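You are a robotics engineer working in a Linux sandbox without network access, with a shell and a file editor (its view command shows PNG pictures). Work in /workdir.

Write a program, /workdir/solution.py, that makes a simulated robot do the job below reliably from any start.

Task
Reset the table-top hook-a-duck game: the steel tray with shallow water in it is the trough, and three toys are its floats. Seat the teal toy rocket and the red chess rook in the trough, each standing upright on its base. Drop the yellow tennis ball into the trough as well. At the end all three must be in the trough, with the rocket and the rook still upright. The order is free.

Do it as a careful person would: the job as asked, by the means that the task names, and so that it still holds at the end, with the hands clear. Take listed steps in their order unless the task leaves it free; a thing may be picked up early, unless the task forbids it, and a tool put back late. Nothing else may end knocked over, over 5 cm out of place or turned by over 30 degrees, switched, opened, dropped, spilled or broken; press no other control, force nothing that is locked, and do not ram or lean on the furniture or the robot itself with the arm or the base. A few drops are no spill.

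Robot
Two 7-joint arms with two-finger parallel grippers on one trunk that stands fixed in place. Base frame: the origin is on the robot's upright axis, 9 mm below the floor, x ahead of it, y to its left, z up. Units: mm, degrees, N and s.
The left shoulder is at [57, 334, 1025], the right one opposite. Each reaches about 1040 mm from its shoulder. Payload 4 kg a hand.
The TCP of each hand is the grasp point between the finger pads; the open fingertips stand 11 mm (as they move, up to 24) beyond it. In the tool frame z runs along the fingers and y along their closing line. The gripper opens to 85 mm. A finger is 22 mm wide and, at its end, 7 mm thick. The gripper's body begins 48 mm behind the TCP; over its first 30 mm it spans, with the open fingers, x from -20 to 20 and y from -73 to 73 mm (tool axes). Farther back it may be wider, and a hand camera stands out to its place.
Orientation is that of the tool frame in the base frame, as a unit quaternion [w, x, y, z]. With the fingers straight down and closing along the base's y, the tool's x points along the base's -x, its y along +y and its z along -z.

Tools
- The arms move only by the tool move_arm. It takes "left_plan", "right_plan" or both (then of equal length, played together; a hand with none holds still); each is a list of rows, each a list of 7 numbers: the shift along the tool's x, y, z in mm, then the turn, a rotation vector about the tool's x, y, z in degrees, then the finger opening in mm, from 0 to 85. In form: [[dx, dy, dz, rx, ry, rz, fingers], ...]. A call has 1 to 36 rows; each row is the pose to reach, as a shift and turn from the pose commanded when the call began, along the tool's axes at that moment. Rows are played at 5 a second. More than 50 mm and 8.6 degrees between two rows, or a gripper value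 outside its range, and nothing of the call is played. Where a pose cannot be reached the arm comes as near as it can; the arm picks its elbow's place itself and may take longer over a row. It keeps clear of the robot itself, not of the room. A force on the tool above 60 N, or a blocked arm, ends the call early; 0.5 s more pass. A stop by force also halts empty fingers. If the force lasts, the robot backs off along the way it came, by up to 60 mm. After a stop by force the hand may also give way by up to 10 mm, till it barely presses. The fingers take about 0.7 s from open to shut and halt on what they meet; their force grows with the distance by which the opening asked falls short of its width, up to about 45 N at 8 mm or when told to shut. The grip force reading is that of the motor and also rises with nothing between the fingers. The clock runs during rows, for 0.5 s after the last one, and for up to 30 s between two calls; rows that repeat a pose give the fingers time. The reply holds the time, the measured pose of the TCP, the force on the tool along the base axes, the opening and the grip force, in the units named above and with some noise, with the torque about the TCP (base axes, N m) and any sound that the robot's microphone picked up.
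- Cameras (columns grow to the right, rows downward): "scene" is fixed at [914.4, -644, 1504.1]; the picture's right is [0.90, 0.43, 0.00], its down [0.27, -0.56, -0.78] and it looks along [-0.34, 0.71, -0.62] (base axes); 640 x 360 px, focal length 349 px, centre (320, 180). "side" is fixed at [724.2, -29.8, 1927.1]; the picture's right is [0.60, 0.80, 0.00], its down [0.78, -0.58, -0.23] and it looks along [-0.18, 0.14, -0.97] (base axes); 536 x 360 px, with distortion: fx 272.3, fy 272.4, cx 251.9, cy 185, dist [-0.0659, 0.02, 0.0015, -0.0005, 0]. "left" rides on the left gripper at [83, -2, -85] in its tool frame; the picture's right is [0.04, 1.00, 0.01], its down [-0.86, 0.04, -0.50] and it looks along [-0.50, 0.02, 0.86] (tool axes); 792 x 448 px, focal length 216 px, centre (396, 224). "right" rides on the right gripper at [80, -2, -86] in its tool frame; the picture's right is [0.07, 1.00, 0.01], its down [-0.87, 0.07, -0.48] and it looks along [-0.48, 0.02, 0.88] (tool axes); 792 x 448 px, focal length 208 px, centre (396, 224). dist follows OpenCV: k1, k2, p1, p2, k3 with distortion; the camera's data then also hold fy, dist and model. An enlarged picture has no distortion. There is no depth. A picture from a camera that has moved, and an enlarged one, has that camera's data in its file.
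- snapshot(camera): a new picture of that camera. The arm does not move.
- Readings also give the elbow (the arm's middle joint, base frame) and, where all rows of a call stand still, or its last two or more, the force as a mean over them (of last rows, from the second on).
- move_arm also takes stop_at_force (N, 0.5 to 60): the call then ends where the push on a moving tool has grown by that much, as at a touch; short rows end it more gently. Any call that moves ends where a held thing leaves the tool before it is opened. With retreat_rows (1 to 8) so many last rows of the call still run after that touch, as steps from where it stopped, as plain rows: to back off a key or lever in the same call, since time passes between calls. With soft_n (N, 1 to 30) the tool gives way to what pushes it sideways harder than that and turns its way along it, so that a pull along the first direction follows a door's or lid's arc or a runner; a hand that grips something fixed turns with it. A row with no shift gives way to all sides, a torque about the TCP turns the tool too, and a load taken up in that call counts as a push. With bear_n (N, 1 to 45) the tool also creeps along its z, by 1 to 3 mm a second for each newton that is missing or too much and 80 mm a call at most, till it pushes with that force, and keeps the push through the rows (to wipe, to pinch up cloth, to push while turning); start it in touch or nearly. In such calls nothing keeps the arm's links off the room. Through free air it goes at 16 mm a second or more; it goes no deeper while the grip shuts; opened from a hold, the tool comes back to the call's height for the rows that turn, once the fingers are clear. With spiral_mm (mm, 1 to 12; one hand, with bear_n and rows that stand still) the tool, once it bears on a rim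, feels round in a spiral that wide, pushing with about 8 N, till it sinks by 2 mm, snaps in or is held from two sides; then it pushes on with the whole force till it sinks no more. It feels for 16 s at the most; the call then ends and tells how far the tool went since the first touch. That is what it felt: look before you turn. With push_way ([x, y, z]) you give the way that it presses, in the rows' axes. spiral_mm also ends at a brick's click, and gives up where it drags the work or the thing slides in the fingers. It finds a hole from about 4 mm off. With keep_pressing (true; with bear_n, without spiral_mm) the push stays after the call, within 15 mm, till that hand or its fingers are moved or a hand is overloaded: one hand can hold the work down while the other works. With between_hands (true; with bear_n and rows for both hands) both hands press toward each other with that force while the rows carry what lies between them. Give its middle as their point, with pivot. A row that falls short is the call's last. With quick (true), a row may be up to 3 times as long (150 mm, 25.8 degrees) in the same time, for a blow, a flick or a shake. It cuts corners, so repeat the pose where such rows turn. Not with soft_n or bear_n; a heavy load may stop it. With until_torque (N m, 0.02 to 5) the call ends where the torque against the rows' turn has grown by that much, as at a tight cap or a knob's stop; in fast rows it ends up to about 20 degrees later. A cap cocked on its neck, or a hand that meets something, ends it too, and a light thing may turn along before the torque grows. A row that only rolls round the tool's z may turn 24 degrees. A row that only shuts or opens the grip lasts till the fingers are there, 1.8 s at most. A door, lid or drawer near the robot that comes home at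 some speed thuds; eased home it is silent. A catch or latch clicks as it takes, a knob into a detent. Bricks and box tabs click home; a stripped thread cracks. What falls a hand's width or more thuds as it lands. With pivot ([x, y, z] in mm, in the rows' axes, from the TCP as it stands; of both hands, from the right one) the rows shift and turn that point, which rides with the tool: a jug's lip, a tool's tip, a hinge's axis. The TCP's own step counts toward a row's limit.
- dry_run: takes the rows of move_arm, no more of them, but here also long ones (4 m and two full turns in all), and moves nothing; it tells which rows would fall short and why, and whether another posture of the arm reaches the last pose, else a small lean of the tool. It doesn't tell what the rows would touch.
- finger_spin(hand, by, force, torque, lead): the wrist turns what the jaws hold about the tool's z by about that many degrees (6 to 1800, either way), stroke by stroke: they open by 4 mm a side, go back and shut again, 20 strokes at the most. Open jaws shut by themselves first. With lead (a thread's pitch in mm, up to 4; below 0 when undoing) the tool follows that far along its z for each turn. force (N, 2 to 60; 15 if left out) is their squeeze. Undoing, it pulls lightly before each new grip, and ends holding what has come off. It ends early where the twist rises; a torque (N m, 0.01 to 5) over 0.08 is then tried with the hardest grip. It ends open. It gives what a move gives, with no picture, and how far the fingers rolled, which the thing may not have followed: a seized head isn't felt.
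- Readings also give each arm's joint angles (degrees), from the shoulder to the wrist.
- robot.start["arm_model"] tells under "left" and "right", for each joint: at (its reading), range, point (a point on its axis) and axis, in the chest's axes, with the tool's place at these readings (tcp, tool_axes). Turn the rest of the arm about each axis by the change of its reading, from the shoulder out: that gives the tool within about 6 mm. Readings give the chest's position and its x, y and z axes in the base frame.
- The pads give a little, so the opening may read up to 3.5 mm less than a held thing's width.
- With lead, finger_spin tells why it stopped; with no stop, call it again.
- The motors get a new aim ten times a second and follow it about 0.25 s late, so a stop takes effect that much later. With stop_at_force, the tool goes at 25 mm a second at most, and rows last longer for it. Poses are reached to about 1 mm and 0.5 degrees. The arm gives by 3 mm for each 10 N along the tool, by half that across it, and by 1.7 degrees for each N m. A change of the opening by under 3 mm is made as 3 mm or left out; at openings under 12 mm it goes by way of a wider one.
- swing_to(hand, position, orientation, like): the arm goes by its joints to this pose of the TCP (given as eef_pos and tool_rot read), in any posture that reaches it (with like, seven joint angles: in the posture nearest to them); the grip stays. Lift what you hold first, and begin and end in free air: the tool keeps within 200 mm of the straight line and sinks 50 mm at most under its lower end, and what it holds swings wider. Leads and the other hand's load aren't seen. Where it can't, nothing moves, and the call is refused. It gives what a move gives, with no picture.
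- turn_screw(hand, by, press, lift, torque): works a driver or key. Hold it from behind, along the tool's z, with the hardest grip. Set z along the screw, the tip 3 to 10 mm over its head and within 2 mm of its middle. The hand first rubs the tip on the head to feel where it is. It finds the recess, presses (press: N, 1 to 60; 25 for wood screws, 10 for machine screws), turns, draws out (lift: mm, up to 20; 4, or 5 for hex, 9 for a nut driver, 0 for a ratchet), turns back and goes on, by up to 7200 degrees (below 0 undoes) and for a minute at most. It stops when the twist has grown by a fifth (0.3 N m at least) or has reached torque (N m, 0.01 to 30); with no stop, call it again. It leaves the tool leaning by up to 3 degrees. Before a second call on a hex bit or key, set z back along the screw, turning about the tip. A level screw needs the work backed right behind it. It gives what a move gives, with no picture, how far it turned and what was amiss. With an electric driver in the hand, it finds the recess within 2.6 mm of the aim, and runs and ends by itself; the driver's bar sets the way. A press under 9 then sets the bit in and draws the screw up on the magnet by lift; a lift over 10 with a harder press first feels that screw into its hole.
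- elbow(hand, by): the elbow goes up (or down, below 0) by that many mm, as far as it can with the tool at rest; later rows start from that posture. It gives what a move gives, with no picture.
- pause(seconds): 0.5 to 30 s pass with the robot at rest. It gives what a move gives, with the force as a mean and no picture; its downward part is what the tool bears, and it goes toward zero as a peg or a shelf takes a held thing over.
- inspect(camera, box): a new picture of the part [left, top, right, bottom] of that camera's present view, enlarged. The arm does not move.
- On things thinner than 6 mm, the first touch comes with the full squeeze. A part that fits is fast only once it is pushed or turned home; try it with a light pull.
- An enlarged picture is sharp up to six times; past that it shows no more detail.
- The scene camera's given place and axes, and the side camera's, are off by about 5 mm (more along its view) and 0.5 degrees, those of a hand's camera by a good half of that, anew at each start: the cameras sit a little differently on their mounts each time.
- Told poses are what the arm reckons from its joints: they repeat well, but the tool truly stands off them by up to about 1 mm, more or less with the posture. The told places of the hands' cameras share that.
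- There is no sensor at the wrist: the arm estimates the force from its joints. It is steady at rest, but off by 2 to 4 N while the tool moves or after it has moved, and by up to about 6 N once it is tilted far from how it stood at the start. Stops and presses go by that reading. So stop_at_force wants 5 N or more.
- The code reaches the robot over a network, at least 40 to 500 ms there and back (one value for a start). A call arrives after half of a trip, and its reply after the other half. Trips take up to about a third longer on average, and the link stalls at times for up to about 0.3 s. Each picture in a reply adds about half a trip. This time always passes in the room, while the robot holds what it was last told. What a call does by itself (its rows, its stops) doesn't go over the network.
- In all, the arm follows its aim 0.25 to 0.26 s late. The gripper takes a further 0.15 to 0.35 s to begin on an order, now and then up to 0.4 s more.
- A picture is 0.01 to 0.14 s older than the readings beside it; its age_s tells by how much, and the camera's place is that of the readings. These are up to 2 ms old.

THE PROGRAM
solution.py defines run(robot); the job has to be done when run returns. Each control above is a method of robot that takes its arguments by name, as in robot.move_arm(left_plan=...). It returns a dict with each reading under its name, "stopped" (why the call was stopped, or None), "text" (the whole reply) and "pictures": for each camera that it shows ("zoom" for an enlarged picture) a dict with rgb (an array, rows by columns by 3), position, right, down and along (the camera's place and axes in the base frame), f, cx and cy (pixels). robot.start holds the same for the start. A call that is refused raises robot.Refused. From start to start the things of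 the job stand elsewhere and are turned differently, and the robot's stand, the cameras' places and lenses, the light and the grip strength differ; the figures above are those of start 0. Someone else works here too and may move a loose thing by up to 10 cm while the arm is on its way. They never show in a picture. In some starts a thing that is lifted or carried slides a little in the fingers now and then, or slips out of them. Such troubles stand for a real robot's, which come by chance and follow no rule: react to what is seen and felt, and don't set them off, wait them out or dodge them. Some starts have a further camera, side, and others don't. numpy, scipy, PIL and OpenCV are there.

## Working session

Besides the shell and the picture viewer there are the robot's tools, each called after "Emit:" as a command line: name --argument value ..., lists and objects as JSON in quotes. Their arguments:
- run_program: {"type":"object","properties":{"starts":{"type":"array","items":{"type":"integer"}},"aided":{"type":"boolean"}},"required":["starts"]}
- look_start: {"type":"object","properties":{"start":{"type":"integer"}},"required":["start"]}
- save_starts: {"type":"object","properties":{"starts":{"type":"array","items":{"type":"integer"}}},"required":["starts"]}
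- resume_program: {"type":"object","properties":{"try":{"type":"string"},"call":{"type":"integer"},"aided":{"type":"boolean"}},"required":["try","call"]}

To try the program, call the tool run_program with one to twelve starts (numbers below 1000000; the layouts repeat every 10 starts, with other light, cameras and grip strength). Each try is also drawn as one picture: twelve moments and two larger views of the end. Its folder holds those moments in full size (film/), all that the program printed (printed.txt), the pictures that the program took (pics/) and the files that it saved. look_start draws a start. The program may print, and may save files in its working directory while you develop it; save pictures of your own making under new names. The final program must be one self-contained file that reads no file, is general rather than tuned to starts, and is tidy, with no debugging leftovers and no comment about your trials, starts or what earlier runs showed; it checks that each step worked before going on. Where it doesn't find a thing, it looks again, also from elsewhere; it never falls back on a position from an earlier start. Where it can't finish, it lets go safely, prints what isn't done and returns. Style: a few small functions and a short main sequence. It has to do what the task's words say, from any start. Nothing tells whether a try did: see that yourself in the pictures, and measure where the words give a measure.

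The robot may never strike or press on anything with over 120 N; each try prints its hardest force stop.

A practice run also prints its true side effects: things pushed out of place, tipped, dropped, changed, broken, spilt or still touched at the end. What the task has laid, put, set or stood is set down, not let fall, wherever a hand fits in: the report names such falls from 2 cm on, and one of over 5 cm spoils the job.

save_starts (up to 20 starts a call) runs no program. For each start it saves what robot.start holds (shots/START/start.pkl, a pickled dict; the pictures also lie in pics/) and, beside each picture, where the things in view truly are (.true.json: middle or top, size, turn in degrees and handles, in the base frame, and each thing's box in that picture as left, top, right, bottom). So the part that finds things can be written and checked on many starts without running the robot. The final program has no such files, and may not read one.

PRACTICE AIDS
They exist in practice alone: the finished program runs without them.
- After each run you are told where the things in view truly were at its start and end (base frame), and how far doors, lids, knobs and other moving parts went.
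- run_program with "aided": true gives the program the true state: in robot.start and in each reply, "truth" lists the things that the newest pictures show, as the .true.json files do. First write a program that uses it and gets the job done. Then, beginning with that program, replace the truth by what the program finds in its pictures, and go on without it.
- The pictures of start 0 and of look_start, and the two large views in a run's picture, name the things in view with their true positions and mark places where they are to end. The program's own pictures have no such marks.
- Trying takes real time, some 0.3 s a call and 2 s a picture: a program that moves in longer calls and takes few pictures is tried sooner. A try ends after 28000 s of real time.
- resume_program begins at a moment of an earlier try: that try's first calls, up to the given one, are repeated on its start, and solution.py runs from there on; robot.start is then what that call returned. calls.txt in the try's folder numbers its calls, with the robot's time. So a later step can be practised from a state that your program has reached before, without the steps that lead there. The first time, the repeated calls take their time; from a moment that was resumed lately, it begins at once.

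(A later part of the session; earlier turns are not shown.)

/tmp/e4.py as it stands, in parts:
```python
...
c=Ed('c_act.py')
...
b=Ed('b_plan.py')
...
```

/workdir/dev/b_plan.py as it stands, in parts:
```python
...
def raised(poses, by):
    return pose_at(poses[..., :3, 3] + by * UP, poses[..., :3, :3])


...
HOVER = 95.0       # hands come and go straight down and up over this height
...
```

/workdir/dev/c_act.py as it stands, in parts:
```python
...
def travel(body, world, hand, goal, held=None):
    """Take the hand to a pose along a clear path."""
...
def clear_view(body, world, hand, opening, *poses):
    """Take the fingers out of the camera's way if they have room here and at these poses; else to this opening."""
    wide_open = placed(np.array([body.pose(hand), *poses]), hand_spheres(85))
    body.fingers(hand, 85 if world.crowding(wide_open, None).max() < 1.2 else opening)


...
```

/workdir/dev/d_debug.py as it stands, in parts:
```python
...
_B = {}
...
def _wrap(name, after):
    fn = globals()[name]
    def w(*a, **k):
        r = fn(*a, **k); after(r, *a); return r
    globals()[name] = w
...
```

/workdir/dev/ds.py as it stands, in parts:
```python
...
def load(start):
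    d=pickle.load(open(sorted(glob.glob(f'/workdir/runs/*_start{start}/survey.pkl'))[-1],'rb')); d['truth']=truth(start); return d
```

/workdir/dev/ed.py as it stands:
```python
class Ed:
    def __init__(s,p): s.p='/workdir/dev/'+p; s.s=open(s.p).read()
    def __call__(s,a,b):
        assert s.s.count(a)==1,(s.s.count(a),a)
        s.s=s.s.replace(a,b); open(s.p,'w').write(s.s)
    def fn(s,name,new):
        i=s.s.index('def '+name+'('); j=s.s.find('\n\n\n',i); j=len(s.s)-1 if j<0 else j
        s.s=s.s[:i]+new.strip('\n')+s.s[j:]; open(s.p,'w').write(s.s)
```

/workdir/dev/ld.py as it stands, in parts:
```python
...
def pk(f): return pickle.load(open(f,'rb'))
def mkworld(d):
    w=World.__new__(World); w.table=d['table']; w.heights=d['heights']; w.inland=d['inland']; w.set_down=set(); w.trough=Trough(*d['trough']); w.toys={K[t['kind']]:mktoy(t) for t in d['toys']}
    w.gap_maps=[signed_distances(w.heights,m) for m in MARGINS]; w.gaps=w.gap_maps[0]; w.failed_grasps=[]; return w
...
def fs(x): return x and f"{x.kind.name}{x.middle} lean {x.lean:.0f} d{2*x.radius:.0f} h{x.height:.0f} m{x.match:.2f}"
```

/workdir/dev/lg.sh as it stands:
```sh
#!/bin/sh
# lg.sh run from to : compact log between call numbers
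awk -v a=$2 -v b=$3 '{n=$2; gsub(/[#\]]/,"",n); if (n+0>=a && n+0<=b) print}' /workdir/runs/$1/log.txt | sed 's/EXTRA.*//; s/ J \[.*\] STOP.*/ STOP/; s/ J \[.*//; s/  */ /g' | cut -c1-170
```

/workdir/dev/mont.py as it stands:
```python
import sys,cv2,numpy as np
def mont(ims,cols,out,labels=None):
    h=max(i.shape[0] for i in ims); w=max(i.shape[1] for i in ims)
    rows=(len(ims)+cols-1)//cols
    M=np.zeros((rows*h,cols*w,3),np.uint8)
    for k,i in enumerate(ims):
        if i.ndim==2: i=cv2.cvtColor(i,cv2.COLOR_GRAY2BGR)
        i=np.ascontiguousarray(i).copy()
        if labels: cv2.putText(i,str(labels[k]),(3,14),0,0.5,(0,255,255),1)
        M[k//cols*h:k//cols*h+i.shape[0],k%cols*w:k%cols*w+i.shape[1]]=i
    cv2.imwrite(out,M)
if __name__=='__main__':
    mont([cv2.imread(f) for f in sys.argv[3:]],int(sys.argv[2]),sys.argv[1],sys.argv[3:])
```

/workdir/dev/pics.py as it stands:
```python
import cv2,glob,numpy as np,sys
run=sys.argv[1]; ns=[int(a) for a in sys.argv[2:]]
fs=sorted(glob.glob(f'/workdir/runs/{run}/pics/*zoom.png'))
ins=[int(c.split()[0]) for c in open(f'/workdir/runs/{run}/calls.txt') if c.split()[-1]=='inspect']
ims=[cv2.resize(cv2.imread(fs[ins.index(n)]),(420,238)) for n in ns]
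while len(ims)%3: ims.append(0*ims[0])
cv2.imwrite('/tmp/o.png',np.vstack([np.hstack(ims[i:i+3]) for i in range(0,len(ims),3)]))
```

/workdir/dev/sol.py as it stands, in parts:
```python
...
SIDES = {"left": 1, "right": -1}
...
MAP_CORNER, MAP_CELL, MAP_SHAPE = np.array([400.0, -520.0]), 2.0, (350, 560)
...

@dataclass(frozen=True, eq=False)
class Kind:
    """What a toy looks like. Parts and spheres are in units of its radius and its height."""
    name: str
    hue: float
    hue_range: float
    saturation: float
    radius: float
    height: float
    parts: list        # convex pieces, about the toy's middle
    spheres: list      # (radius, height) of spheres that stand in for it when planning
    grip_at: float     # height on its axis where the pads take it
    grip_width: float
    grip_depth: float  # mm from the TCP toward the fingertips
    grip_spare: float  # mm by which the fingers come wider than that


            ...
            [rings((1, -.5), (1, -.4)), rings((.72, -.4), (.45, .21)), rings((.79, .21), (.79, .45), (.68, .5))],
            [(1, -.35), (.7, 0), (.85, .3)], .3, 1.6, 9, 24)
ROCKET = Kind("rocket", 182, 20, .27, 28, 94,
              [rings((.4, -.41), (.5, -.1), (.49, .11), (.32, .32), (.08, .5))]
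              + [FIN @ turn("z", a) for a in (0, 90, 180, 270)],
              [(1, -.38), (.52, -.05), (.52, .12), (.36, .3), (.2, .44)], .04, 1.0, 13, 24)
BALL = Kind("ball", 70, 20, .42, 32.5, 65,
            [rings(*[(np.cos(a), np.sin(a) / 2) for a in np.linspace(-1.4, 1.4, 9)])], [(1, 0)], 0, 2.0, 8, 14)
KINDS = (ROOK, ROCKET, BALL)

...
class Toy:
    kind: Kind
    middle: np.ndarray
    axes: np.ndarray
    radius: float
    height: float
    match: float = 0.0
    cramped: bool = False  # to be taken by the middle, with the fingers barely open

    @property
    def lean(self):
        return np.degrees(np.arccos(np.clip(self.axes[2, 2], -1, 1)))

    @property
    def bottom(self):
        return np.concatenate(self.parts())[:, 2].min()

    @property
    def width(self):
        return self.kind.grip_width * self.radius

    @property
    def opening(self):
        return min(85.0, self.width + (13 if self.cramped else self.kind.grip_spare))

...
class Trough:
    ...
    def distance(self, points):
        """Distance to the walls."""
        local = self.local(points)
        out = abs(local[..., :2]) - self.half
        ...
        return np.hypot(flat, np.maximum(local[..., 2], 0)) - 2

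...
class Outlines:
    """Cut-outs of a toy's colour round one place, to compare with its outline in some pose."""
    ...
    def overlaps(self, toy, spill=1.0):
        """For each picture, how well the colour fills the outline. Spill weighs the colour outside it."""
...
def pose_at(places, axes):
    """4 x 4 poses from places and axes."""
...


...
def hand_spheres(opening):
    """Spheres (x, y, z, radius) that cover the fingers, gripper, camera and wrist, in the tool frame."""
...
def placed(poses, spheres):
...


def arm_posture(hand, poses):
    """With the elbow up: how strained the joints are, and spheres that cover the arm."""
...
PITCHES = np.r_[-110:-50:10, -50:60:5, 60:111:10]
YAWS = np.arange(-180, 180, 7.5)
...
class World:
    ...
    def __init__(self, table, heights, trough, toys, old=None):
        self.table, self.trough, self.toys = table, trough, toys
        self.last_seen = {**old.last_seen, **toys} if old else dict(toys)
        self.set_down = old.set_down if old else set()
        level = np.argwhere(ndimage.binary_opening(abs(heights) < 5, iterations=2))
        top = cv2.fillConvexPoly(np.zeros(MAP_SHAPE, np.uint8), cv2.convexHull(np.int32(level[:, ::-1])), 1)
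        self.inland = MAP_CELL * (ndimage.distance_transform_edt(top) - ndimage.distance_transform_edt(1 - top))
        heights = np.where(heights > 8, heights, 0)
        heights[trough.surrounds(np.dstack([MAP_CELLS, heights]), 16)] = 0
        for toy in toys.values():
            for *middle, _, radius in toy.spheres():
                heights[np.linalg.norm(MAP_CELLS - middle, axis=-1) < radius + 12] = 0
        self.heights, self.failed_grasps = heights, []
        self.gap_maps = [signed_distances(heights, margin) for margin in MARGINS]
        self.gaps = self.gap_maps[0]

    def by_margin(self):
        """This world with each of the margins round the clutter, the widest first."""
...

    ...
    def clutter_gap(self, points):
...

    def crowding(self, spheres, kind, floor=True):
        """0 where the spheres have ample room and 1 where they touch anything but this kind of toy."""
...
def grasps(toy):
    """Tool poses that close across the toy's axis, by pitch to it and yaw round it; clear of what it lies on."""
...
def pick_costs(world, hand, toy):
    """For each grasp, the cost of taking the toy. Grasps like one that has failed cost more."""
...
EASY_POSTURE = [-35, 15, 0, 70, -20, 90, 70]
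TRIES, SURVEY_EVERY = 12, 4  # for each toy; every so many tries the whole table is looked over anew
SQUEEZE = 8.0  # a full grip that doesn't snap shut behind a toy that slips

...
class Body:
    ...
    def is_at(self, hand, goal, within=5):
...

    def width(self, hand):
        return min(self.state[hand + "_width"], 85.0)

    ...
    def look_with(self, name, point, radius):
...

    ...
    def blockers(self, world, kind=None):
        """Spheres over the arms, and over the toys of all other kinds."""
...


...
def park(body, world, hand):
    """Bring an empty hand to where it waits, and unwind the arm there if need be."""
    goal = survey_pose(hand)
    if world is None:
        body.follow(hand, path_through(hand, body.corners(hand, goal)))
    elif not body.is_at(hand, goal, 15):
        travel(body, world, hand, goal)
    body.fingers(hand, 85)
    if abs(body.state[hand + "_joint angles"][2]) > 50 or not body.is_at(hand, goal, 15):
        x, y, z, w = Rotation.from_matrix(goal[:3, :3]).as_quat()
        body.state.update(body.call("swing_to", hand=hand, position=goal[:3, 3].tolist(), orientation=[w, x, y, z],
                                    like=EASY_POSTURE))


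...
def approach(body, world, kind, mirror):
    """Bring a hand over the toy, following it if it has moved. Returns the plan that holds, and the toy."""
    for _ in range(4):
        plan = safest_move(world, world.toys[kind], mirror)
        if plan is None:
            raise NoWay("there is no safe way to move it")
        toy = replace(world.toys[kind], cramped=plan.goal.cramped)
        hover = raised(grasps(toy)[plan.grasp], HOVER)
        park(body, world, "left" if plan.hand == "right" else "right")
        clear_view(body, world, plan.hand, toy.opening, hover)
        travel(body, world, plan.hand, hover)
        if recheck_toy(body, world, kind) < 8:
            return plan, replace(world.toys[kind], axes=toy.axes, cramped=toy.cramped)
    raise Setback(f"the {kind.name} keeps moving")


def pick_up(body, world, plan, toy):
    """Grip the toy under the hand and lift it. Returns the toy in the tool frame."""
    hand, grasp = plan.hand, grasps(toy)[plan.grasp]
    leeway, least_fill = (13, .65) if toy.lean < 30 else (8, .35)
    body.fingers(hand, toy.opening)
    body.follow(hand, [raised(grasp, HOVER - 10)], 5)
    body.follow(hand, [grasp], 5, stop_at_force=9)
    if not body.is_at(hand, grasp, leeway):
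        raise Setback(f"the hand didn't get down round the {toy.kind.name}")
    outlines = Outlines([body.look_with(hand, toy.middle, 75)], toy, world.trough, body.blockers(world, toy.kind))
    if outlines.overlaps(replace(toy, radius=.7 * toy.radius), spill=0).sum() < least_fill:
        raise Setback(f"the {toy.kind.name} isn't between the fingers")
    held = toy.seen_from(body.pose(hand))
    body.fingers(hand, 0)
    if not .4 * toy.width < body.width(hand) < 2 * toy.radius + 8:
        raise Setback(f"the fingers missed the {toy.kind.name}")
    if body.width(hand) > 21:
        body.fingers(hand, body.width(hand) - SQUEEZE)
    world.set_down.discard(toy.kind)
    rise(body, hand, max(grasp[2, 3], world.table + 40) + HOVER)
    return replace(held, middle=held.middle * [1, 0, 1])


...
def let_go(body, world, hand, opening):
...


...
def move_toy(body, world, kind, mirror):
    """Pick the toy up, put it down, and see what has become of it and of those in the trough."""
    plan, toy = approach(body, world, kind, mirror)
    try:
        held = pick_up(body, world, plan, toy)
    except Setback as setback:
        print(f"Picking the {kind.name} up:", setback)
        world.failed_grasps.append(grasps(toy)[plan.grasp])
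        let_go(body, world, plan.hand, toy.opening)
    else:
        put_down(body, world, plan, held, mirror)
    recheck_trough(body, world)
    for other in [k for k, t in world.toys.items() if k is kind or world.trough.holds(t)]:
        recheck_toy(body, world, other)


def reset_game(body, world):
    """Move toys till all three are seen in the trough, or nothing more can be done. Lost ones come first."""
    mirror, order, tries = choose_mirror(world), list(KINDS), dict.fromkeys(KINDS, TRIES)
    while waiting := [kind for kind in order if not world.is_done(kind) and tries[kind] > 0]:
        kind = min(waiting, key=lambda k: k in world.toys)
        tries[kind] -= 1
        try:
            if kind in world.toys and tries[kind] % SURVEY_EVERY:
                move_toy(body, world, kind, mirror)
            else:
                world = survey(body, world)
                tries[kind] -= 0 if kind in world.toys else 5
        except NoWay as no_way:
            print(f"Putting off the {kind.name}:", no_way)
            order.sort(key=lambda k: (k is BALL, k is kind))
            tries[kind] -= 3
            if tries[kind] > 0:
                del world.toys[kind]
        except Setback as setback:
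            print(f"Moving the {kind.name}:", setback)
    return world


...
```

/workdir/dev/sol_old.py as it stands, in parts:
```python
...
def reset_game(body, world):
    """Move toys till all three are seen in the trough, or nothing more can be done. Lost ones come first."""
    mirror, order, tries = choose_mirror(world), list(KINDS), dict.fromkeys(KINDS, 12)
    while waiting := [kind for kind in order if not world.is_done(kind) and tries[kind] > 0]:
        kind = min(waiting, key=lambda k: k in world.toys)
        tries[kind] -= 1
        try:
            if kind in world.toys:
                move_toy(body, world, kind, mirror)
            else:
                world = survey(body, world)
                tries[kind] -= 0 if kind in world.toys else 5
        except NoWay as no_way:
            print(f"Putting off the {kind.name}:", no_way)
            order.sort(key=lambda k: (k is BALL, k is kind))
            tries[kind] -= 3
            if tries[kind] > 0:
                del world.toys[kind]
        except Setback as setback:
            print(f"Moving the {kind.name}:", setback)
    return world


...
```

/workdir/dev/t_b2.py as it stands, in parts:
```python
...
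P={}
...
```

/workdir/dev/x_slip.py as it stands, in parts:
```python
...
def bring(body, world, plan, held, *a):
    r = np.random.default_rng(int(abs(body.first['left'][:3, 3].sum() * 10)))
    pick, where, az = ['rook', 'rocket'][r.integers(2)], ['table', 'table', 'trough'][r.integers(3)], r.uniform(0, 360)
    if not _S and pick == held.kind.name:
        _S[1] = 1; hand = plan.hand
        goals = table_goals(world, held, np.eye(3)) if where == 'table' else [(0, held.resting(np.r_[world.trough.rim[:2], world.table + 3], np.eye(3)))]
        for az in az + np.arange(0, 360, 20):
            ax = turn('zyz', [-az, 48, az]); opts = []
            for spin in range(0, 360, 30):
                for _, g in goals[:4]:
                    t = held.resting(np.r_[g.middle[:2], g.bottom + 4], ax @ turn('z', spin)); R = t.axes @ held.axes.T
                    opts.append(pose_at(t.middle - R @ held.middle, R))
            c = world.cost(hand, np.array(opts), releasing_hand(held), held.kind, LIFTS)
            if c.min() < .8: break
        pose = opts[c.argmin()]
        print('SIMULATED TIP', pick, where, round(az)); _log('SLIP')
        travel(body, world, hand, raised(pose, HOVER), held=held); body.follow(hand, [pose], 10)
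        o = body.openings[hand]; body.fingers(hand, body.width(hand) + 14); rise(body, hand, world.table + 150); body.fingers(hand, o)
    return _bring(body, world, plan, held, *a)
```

```bash
cd /workdir/dev; ./lg.sh 018_start121 114 119; ./lg.sh 018_start122 272 281;  ./lg.sh 018_start122 426 438 | grep ' mv '; grep 'mv left' ../runs/018_start127/log.txt | awk '{n=$2; gsub(/[#\]]/,"",n); if (n+0>=85 && n+0<=109) print}' | sed 's/EXTRA.*//; s/ F \[[^]]*\]//; s/  */ /g' | tail -2; sed -n '115,119p;176,180p;194,198p' ../runs/018_start121/calls.txt | grep inspect; python3 pics.py 018_start121 118 179 197; cp /tmp/o.png /tmp/o1.png; sed -n '273,279p' ../runs/018_start122/calls.txt | grep inspect; python3 pics.py 018_start122 275 276 277; python3 -c "
import cv2,numpy as np
cv2.imwrite('/tmp/o.png',np.vstack([cv2.imread('/tmp/o1.png'),cv2.imread('/tmp/o.png')]))"
```

```text
[219 #114] recheck 3.9 rook[ 616.1 -129.5 676.1] lean 98 head 62 d32 h48 m0.89 TRUE [([615.0, -129.0, 680.0], 94)]
[219 #115] mv left [626.4, -109.1, 785.7] w 49.1 F [-1.1, 0.5, -0.5]
[221 #116] mv left [625.2, -111.0, 775.0] w 49.1 F [-1.0, 1.3, 0.0]
[223 #117] mv left [625.5, -111.5, 690.6] w 49.1 F [-0.8, -0.3, 2.6]
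[228 #119] mv left [625.9, -111.9, 814.6] w 49.1 F [-1.5, 0.0, -3.1]
[490 #272] recheck 1.9 rocket[762.5 259.2 785.6] lean 0 head 0 d49 h91 m0.82 TRUE [([764.0, 260.0, 781.0], 0)]
[490 #272] plan ball left cost 1.80 pitch 40 yaw -22.5 goal [705.5 224. 774.3] lean 0
[490 #272] route 0.44 top 150
[490 #273] mv left [907.7, 34.2, 867.5] w 85.2 F [-1.5, -0.3, 1.0]
[501 #277] recheck 2.8 ball[913. 30. 768.3] lean 0 head 0 d66 h66 m0.98 TRUE [([913.0, 31.0, 766.0], 0)]
[501 #278] mv left [907.2, 32.0, 867.3] w 80.4 F [-3.4, -0.3, -0.4]
[504 #279] mv left [908.0, 32.8, 858.4] w 80.4 F [-3.3, -2.4, 0.6]
[506 #280] mv left [909.5, 30.9, 796.0] w 80.4 F [-1.9, -1.2, 1.0] STOP
[510 #281] mv left [909.4, 32.8, 879.9] w 80.4 F [-2.8, -1.2, -0.2]
[744 #428] mv left [914.6, 36.9, 866.4] w 85.2 F [-2.6, -1.2, -1.7]
[750 #433] mv left [913.7, 36.8, 865.2] w 79.2 F [-3.5, -0.7, -1.1]
[754 #434] mv left [916.0, 35.7, 859.6] w 79.2 F [-3.1, -1.2, 0.4]
[756 #435] mv left [915.5, 36.4, 772.5] w 79.2 F [-2.8, -1.2, 0.6]
[760 #437] mv left [915.4, 35.9, 773.1] w 60.0 F [-2.5, -0.8, -0.5]
[763 #438] mv left [915.4, 35.9, 773.0] w 60.0 F [-2.5, -1.1, -0.5]
[170 #89] mv left [441.3, 541.6, 1209.7] w 84.8 J [81, -36, 89, 70, 6, 90, 61] 
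[199 #109] mv left [754.8, 156.6, 938.3] w 84.8 J [175, -71, 92, 46, 86, 93, 87] 
118 227.6 s inspect
179 335.8 s inspect
197 358.5 s inspect
274 501.0 s inspect
275 501.2 s inspect
276 501.5 s inspect
277 501.8 s inspect
```

View /tmp/o.png

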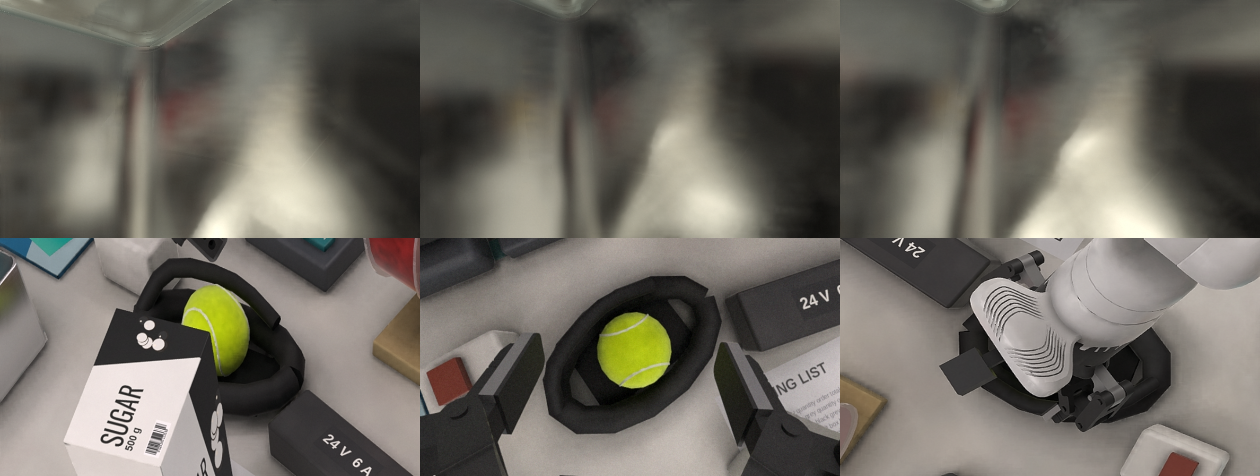

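```bash
cd /workdir/dev; for d in ../runs/01[0-8]*; do echo $(basename $d | sed 's/_start/ /') $(grep 'plan ball' $d/log.txt 2>/dev/null | head -1 | awk '{print $5,$7,$9,$11}'); done | awk 'NF>2{l=$2%10; a[l]=a[l] " " substr($3,1,1) $4 "/" $5 "/" int($6)} END{for(i=0;i<10;i++) print i":"a[i]}'; python3 - <<'EOF'
import json,glob
for s in range(10):
    for f in glob.glob(f'/workdir/shots/{s}/pics/*scene*.true.json'):
        d=json.load(open(f)); L=d if isinstance(d,list) else d.get('things',d)
        for t in L:
            if 'holder' in t['name'] or 'ring' in t['name']: print(s,{k:v for k,v in t.items() if k!='box'})
EOF
cat > t_bh.py <<'EOF'
from ld import *
ims=[]
for f in sys.argv[1:]:
    d=pk(sorted(glob.glob(f'../runs/{f}/world_4?.pkl'))[0]); b=[t for t in d['toys'] if t['kind']=='ball'][0]['middle']; c=np.int32((b[:2]-MAP_CORNER)/2)
    H=np.pad(d['heights'],70)[c[0]:c[0]+140,c[1]:c[1]+140]
    ims.append(cv2.resize(cv2.applyColorMap(np.uint8(np.clip(H/70,0,1)*255),cv2.COLORMAP_TURBO)[::-1,::-1],(280,280),interpolation=0))
mont(ims,5,'/tmp/o.png',sys.argv[1:])
EOF
python3 t_bh.py 018_start122 017_start112 016_start102 017_start110 017_start111 017_start113 017_start114 017_start115 017_start116 017_start117
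```

```text
0: r0.41/35/-7 r4.50/35/0 r0.41/30/15 r0.31/35/0 r0.47/30/15 r0.33/35/0
1: r0.23/30/15 r0.32/30/7 r0.34/30/15 r0.30/30/15 r0.20/30/15 r0.23/30/7 r0.47/30/22 r0.22/30/7
2: l1.58/45/-37 l1.68/40/-15 l1.92/45/-15 l1.80/40/-15 l2.18/45/-15 l1.75/40/-22 l1.80/40/-22
3: l0.83/50/0 l1.23/50/0 l1.13/50/0 l1.80/-50/172 l1.11/-50/172 l1.22/55/0 l0.87/45/0
4: r0.53/40/-15 r0.30/45/-15 r3.87/45/-15 r0.58/45/-15 r0.56/45/-15 r0.57/35/-7 r0.59/-45/165 r0.39/40/-15 r0.38/45/-15
5: l0.63/50/-7 r0.72/35/7 r0.88/40/0 r0.62/35/7 l0.89/60/-7 r0.88/35/0 r0.81/40/-7
6: r1.88/35/30 r1.96/35/30 r1.92/35/30 r2.52/30/30 r1.90/35/30
7: r1.50/40/-22 l1.44/60/-30 l1.51/60/-37 l1.50/60/-30 N//0
8: r0.52/35/-15 r0.63/30/7 r0.40/35/0 r0.30/35/7 r0.52/30/7 r0.33/35/-7 r0.50/30/7
9: r0.25/40/22 r5.66/55/52 r0.38/40/22 r2.34/40/37 r0.33/40/30 r0.24/40/22
```

View /tmp/o.png

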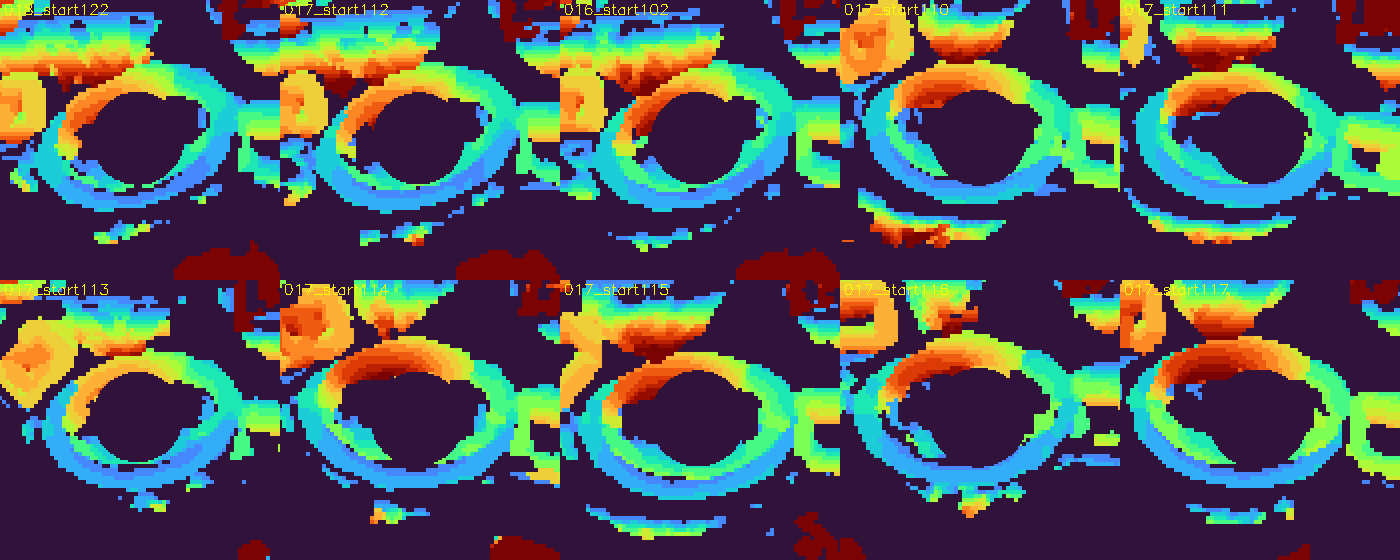

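```bash
cd /workdir/dev; cat > t_bi.py <<'EOF'
from ld import *
for f in sys.argv[1:]:
    d=pk(sorted(glob.glob(f'../runs/{f}/world_4?.pkl'))[0]); w=mkworld(d); t=w.toys[BALL]; G=grasps(t); S=hand_spheres(t.opening); raw=list(w.by_margin())[1]
    print(f,fs(t))
    for hand in SIDES:
      C=pick_costs(w,hand,t)
      for j,y in enumerate(YAWS):
        i=C[:,j].argmin()
        if C[i,j]>min(C.min()+1.2,9) or abs(y)>90: continue
        s=placed(G[i,j],S); low=s[:,2]-w.table<70; g=raw.clutter_gap(s[:,:3])-s[:,3]
        print(f'  {hand} yaw {y} pitch {PITCHES[i]} cost {C[i,j]:.2f} strain {arm_posture(hand,G[i,j])[0]:.2f} low gap {g[low].min():.0f} c{w.crowding(s[low],BALL):.2f} high gap {g[~low].min():.0f} c{w.crowding(s[~low],BALL):.2f}')
EOF
python3 t_bi.py 018_start122 017_start112 017_start113 017_start117
```

```text
018_start122 ball[912.59  31.26 765.83] lean 0 d69 h69 m0.00
  left yaw -45.0 pitch 50 cost 1.97 strain 0.02 low gap -5 c1.89 high gap 8 c0.54
  left yaw -37.5 pitch 45 cost 1.94 strain 0.02 low gap -4 c1.87 high gap 11 c0.36
  left yaw -30.0 pitch 40 cost 1.84 strain 0.10 low gap -4 c1.70 high gap 12 c0.35
  left yaw -22.5 pitch 40 cost 1.61 strain 0.06 low gap -4 c1.51 high gap 15 c0.67
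  left yaw -15.0 pitch 40 cost 1.62 strain 0.06 low gap -0 c1.01 high gap 18 c1.52
017_start112 ball[914.43  28.51 765.92] lean 0 d68 h68 m0.00
  left yaw -45.0 pitch 60 cost 2.12 strain 0.02 low gap -6 c2.01 high gap 10 c0.37
  left yaw -37.5 pitch 50 cost 1.88 strain 0.04 low gap -4 c1.78 high gap 6 c0.76
  left yaw -30.0 pitch 50 cost 1.55 strain 0.25 low gap -0 c1.25 high gap 10 c0.44
  left yaw -22.5 pitch 40 cost 1.55 strain 0.08 low gap -4 c1.43 high gap 12 c0.76
  left yaw -15.0 pitch 40 cost 1.65 strain 0.09 low gap -4 c1.52 high gap 16 c1.52
017_start113 ball[857.87 -92.71 771.86] lean 0 d66 h66 m0.00
  left yaw -67.5 pitch 60 cost 1.98 strain 0.34 low gap -4 c1.56 high gap 14 c0.21
  left yaw -60.0 pitch 50 cost 1.77 strain 0.18 low gap -4 c1.53 high gap 18 c0.04
  left yaw -52.5 pitch 50 cost 1.70 strain 0.01 low gap -4 c1.63 high gap 18 c0.04
  left yaw -45.0 pitch 45 cost 1.73 strain 0.01 low gap -4 c1.67 high gap 18 c0.06
  left yaw -37.5 pitch 40 cost 1.19 strain 0.08 low gap -0 c1.06 high gap 22 c0.00
  left yaw -30.0 pitch 40 cost 1.09 strain 0.05 low gap -0 c0.99 high gap 22 c0.00
  left yaw -22.5 pitch 40 cost 1.09 strain 0.06 low gap -0 c0.99 high gap 23 c0.00
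  left yaw -15.0 pitch 45 cost 0.99 strain 0.02 low gap -0 c0.92 high gap 22 c0.00
  left yaw -7.5 pitch 50 cost 0.98 strain 0.01 low gap -0 c0.91 high gap 24 c0.00
  left yaw 0.0 pitch 55 cost 0.96 strain 0.00 low gap -0 c0.88 high gap 24 c0.50
  right yaw -37.5 pitch 60 cost 1.87 strain 0.23 low gap -4 c1.56 high gap 26 c0.00
  right yaw -30.0 pitch 50 cost 1.07 strain 0.01 low gap -0 c1.01 high gap 19 c0.02
  right yaw -22.5 pitch 55 cost 1.02 strain 0.00 low gap -0 c0.94 high gap 30 c0.00
  right yaw -15.0 pitch 35 cost 0.92 strain 0.00 low gap -0 c0.89 high gap 24 c0.00
  right yaw -7.5 pitch 45 cost 0.98 strain 0.01 low gap -0 c0.92 high gap 24 c0.00
  right yaw 67.5 pitch 60 cost 1.63 strain 0.04 low gap -4 c1.48 high gap 20 c1.42
017_start117 ball[ 904.11 -165.19  840.64] lean 0 d76 h76 m0.00
  left yaw -45.0 pitch 60 cost 1.61 strain 0.30 low gap 1 c0.80 high gap 8 c0.55
  left yaw -37.5 pitch 60 cost 1.41 strain 0.38 low gap 4 c0.54 high gap 20 c0.25
  left yaw -30.0 pitch 60 cost 1.20 strain 0.50 low gap 8 c0.06 high gap 26 c0.60
  left yaw -22.5 pitch 60 cost 1.90 strain 0.35 low gap 4 c0.24 high gap 22 c1.46
  right yaw -37.5 pitch 60 cost 1.26 strain 0.16 low gap 4 c0.54 high gap 20 c0.25
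  right yaw -30.0 pitch 55 cost 0.72 strain 0.00 low gap 8 c0.06 high gap 26 c0.41
  right yaw -22.5 pitch 45 cost 1.12 strain 0.00 low gap 8 c0.08 high gap 27 c1.02
  right yaw 37.5 pitch 35 cost 1.91 strain 0.11 low gap 4 c0.51 high gap 23 c1.77
  right yaw 45.0 pitch 40 cost 1.51 strain 0.07 low gap 1 c0.77 high gap 29 c1.40
  right yaw 52.5 pitch 45 cost 1.26 strain 0.14 low gap -0 c0.87 high gap 25 c1.07
  right yaw 60.0 pitch 55 cost 1.40 strain 0.25 low gap -0 c0.97 high gap 24 c0.77
```

```bash
cd /workdir/dev; python3 - <<'EOF'
import re,glob,numpy as np
W=[];P=[]
for f in glob.glob('../runs/01[5-7]*/log.txt'):
    for l in open(f):
        m=re.search(r'mv (\w+) (\[.*?\]).* J (\[.*?\])',l)
        if m:
            p,J=eval(m[2]),eval(m[3])
            if p[2]<1000: W.append(J)
            elif abs(abs(p[1])-540)<5 and abs(p[0]-440)<5: P.append(J)
for A in (W,P): print(len(A)); print(np.percentile(A,[0,2,10,50,90,98,100],axis=0).round().astype(int))
EOF
grep -n 'grip_at\|grip_depth\|grip_spare\|cramped\|failed_grasps' a_see.py b_plan.py c_act.py | cut -c1-160
```

```text
1305
[[ -21   36  -34   26  -85    8 -116]
 [  -8   38  -26   31  -73   24  -99]
 [   4   46  -12   38  -47   36  -51]
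 [  27   61   21   50  -24   60   40]
 [  47   73   53   82   17   76  114]
 [  60   80   62   90   37   86  133]
 [  83   90   76   94   46  106  144]]
207
[[-94 -36 -82  68 -53  90  60]
 [-89 -14 -61  68 -51  90  70]
 [-71  15 -28  68 -50  95  86]
 [-29  16  35  70 -43 105 100]
 [-16  19  57  71 -26 110 105]
 [ 69  25  85  71  -6 111 106]
 [ 95  33 136  72   6 113 107]]
a_see.py:50:    grip_at: float     # height on its axis where the pads take it
a_see.py:52:    grip_depth: float  # mm from the TCP toward the fingertips
a_see.py:53:    grip_spare: float  # mm by which the fingers come wider than that
a_see.py:77:    cramped: bool = False  # to be taken by the middle, with the fingers barely open
a_see.py:93:        return min(85.0, self.width + (13 if self.cramped else self.kind.grip_spare))
b_plan.py:146:        self.heights, self.failed_grasps = heights, []
b_plan.py:215:    point = toy.middle + toy.axes[:, 2] * (0 if toy.cramped else toy.kind.grip_at * toy.height)
b_plan.py:216:    poses = pose_at(point - toy.kind.grip_depth * axes[..., 2], axes)
b_plan.py:231:    costs += (PITCHES[:, None] / 200) ** 2 + .3 * toy.cramped
b_plan.py:232:    for failed in world.failed_grasps:
b_plan.py:302:        plan = plan_move(padded, replace(toy, cramped=False), mirror)
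b_plan.py:304:            plan = min(plan, plan_move(padded, replace(toy, cramped=True), mirror), key=lambda p: p.cost)
c_act.py:288:        toy = replace(world.toys[kind], cramped=plan.goal.cramped)
c_act.py:294:            return plan, replace(world.toys[kind], axes=toy.axes, cramped=toy.cramped)
c_act.py:405:        world.failed_grasps.append(grasps(toy)[plan.grasp])
```

```bash
cd /workdir/dev; cat > /tmp/e5.py <<'EOF'
import sys; sys.path.insert(0,'/workdir/dev')
from ed import Ed
a=Ed('a_see.py')
a('''@dataclass(frozen=True, eq=False)
class Kind:''','''@dataclass(frozen=True)
class Grip:
    at: float     # where on the toy's axis the pads take it, in units of its height
    depth: float  # how far that point lies from the TCP toward the fingertips
    spare: float  # by how much the fingers come wider than the toy


@dataclass(frozen=True, eq=False)
class Kind:''')
a('''    grip_at: float     # height on its axis where the pads take it
    grip_width: float
    grip_depth: float  # mm from the TCP toward the fingertips
    grip_spare: float  # mm by which the fingers come wider than that
''','''    grip_width: float
    grip: Grip
    cramped_grip: Grip
''')
a('''(.85, .3)], .3, 1.6, 9, 24)''','''(.85, .3)],
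            1.6, Grip(.3, 9, 24), Grip(0, 9, 13))''')
a('''(.2, .44)], .04, 1.0, 13, 24)''','''(.2, .44)],
              1.0, Grip(.04, 13, 24), Grip(0, 13, 13))''')
a('''9)])], [(1, 0)], 0, 2.0, 8, 14)''','''9)])], [(1, 0)],
            2.0, Grip(0, 8, 14), Grip(-.08, 16, 9))''')
a('''    cramped: bool = False  # to be taken by the middle, with the fingers barely open
''','''    cramped: bool = False  # there is little room for the fingers round it
''')
a('''    @property
    def opening(self):
        return min(85.0, self.width + (13 if self.cramped else self.kind.grip_spare))
''','''    @property
    def grip(self):
        return self.kind.cramped_grip if self.cramped else self.kind.grip

    @property
    def opening(self):
        return min(85.0, self.width + self.grip.spare)
''')
b=Ed('b_plan.py')
b('''    point = toy.middle + toy.axes[:, 2] * (0 if toy.cramped else toy.kind.grip_at * toy.height)
    poses = pose_at(point - toy.kind.grip_depth * axes[..., 2], axes)
''','''    poses = pose_at(toy.middle + toy.grip.at * toy.height * toy.axes[:, 2] - toy.grip.depth * axes[..., 2], axes)
''')
b('''        self.set_down = old.set_down if old else set()
''','''        self.set_down, self.failed_grasps = (old.set_down, old.failed_grasps) if old else (set(), [])
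''')
b('''        self.heights, self.failed_grasps = heights, []
''','''        self.heights = heights
''')
b('''    for failed in world.failed_grasps:
        if np.linalg.norm(failed[:3, 3] - toy.middle) < 45:
''','''    for grip, failed in world.failed_grasps:
        if grip is toy.grip and np.linalg.norm(failed[:3, 3] - toy.middle) < 45:
''')
c=Ed('c_act.py')
c('''        world.failed_grasps.append(grasps(toy)[plan.grasp])
        let_go(body, world, plan.hand, toy.opening)
''','''        let_go(body, world, plan.hand, toy.opening)
        world.failed_grasps.append((toy.grip, grasps(toy)[plan.grasp]))
        if len(world.failed_grasps) % 3 == 0:
            del world.toys[kind]  # to be looked for anew
''')
c('''            if kind in world.toys and tries[kind] % SURVEY_EVERY:
''','''            if kind in world.toys:
''')
c('''TRIES, SURVEY_EVERY = 12, 4  # for each toy; every so many tries the whole table is looked over anew
''','''TRIES = 14     # for each toy
''')
c('''    def width(self, hand):
''','''    def is_wound(self, hand):
        """Whether the shoulder has turned away from the plain elbow-up posture."""
        _, lift, twist, *_ = self.state[hand + "_joint angles"]
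        return lift < 0 or abs(twist) > 50

    def width(self, hand):
''')
c('''    if abs(body.state[hand + "_joint angles"][2]) > 50 or not''','''    if body.is_wound(hand) or not''')
c('''        park(body, world, "left" if plan.hand == "right" else "right")
''','''        park(body, world, "left" if plan.hand == "right" else "right")
        if body.is_wound(plan.hand):
            park(body, world, plan.hand)
''')
c('''def pick_up(body, world, plan, toy):''','''def shows_between_fingers(body, world, hand, toy):
    """Whether the hand's camera sees the toy's core where it should be, unless the trough is in the way."""
    view = body.look_with(hand, toy.middle, 75)
    if world.trough.distance(np.linspace(view.place, toy.middle)).min() < 0:
        return True
    outlines = Outlines([view], toy, world.trough, body.blockers(world, toy.kind))
    return outlines.overlaps(replace(toy, radius=.7 * toy.radius), spill=0).sum() > (.65 if toy.lean < 30 else .35)


def pick_up(body, world, plan, toy):''')
c('''    leeway, least_fill = (13, .65) if toy.lean < 30 else (8, .35)
''','')
c('''body.is_at(hand, grasp, leeway)''','''body.is_at(hand, grasp, 8 if toy.cramped or toy.lean > 30 else 13)''')
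c('''    outlines = Outlines([body.look_with(hand, toy.middle, 75)], toy, world.trough, body.blockers(world, toy.kind))
    if outlines.overlaps(replace(toy, radius=.7 * toy.radius), spill=0).sum() < least_fill:
''','''    if not shows_between_fingers(body, world, hand, toy):
''')
EOF
python3 /tmp/e5.py; ./build.sh; grep -n '\.heights' sol.py; sed -i 's/t=w.toys\[BALL\];/t=replace(w.toys[BALL],cramped=True);/' t_bi.py; python3 t_bi.py 018_start122 017_start112; timeout 400 python3 t_syn.py 'range(14,24)'
```

```text
660:        self.heights = heights
018_start122 ball[912.59  31.26 765.83] lean 0 d69 h69 m0.00
  left yaw -45.0 pitch 50 cost 2.23 strain 0.00 low gap -5 c1.86 high gap 8 c0.56
  left yaw -37.5 pitch 50 cost 1.64 strain 0.05 low gap -1 c1.23 high gap 10 c0.40
  left yaw -30.0 pitch 40 cost 1.51 strain 0.05 low gap -0 c0.99 high gap 12 c0.40
  left yaw -22.5 pitch 40 cost 1.33 strain 0.02 low gap -0 c0.85 high gap 18 c0.67
  left yaw -15.0 pitch 40 cost 2.00 strain 0.03 low gap 1 c0.64 high gap 22 c1.63
017_start112 ball[914.43  28.51 765.92] lean 0 d68 h68 m0.00
  left yaw -45.0 pitch 55 cost 2.19 strain 0.00 low gap -5 c1.81 high gap 13 c0.26
  left yaw -37.5 pitch 45 cost 1.63 strain 0.01 low gap -0 c1.20 high gap 7 c0.71
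  left yaw -30.0 pitch 45 cost 1.51 strain 0.07 low gap -0 c0.99 high gap 11 c0.38
  left yaw -22.5 pitch 40 cost 1.45 strain 0.04 low gap -0 c0.86 high gap 14 c0.65
  left yaw -15.0 pitch 40 cost 2.02 strain 0.04 low gap 1 c0.65 high gap 19 c1.63
14 OK  route 0.0 roo:l0.2/20 roc:l0.0/20 bal:l0.2/50
15 OK  route 2.3 roo:l1.4/20 roc:l0.3/-30 bal:r4.5/50 bal:l0.1/0
16 OK  route 0.0 roo:r0.2/-15 roc:l0.0/-10 bal:r0.2/35
17 OK  route 0.4 roo:l0.3/25 roc:l0.1/30 bal:r1.6/45
18 OK  route 1.0 roo:l2.3/45 roc:r0.5/20 bal:r0.8/40
19 OK  route 1.4 roo:r3.4/60 roo:l0.6/-15 roc:l0.1/35 bal:r2.3/45 bal:l0.2/35
20 OK  route 0.0 roo:r0.5/-20 roc:r0.0/5 bal:r0.3/40
21 OK  route 0.2 roo:l0.5/15 roc:r0.1/20 bal:r0.2/30
22 OK  route 0.1 roo:l0.5/25 roc:l0.0/10 bal:r0.7/50
23 OK  route 0.0 roo:r0.4/25 roc:l0.0/5 bal:r0.5/25
```

```bash
cd /workdir/dev; cat > /tmp/e6.py <<'EOF'
import sys; sys.path.insert(0,'/workdir/dev')
from ed import Ed
b=Ed('b_plan.py')
b('''        self.heights = heights
''','')
c=Ed('c_act.py')
c('''        hover = raised(grasps(toy)[plan.grasp], HOVER)
''','''        grasp = grasps(toy)[plan.grasp]
''')
c('''        clear_view(body, world, plan.hand, toy.opening, hover)
        travel(body, world, plan.hand, hover)
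''','''        clear_view(body, world, plan.hand, toy.opening, raised(grasp, HOVER))
        try:
            travel(body, world, plan.hand, raised(grasp, HOVER))
        except Setback:
            world.failed_grasps.append((toy.grip, grasp))
            raise
''')
d=Ed('d_debug.py')
d('heights=w.heights',"heights=_B['h']")
d('r.heights / 350',"_B['h'] / 350")
d("_wrap('understand', _und)","_wrap('signed_distances', lambda r, h, m: _B.update(h=h))\n_wrap('understand', _und)")
d("lean {x.goal.lean:.0f}\"","lean {x.goal.lean:.0f}{' CRAMPED' * x.goal.cramped}\"")
EOF
python3 /tmp/e6.py; sed "s/\['rook', 'rocket'\]\[r.integers(2)\]/'rocket'/" x_slip.py > x_cr.py; cat >> x_cr.py <<'EOF'

_pm = plan_move
def plan_move(world, toy, *a, **k):
    return _pm(world, replace(toy, cramped=True) if toy.kind is BALL else toy, *a, **k)
EOF
./build.sh x_cr.py; timeout 200 python3 t_syn.py 'range(15,17)'
```

```text
15 OK  route 2.3 roo:l1.4/20 roc:l0.3/-30 bal:r4.5/50 bal:l0.1/0
16 OK  route 0.0 roo:r0.2/-15 roc:l0.0/-10 bal:r0.2/35
```

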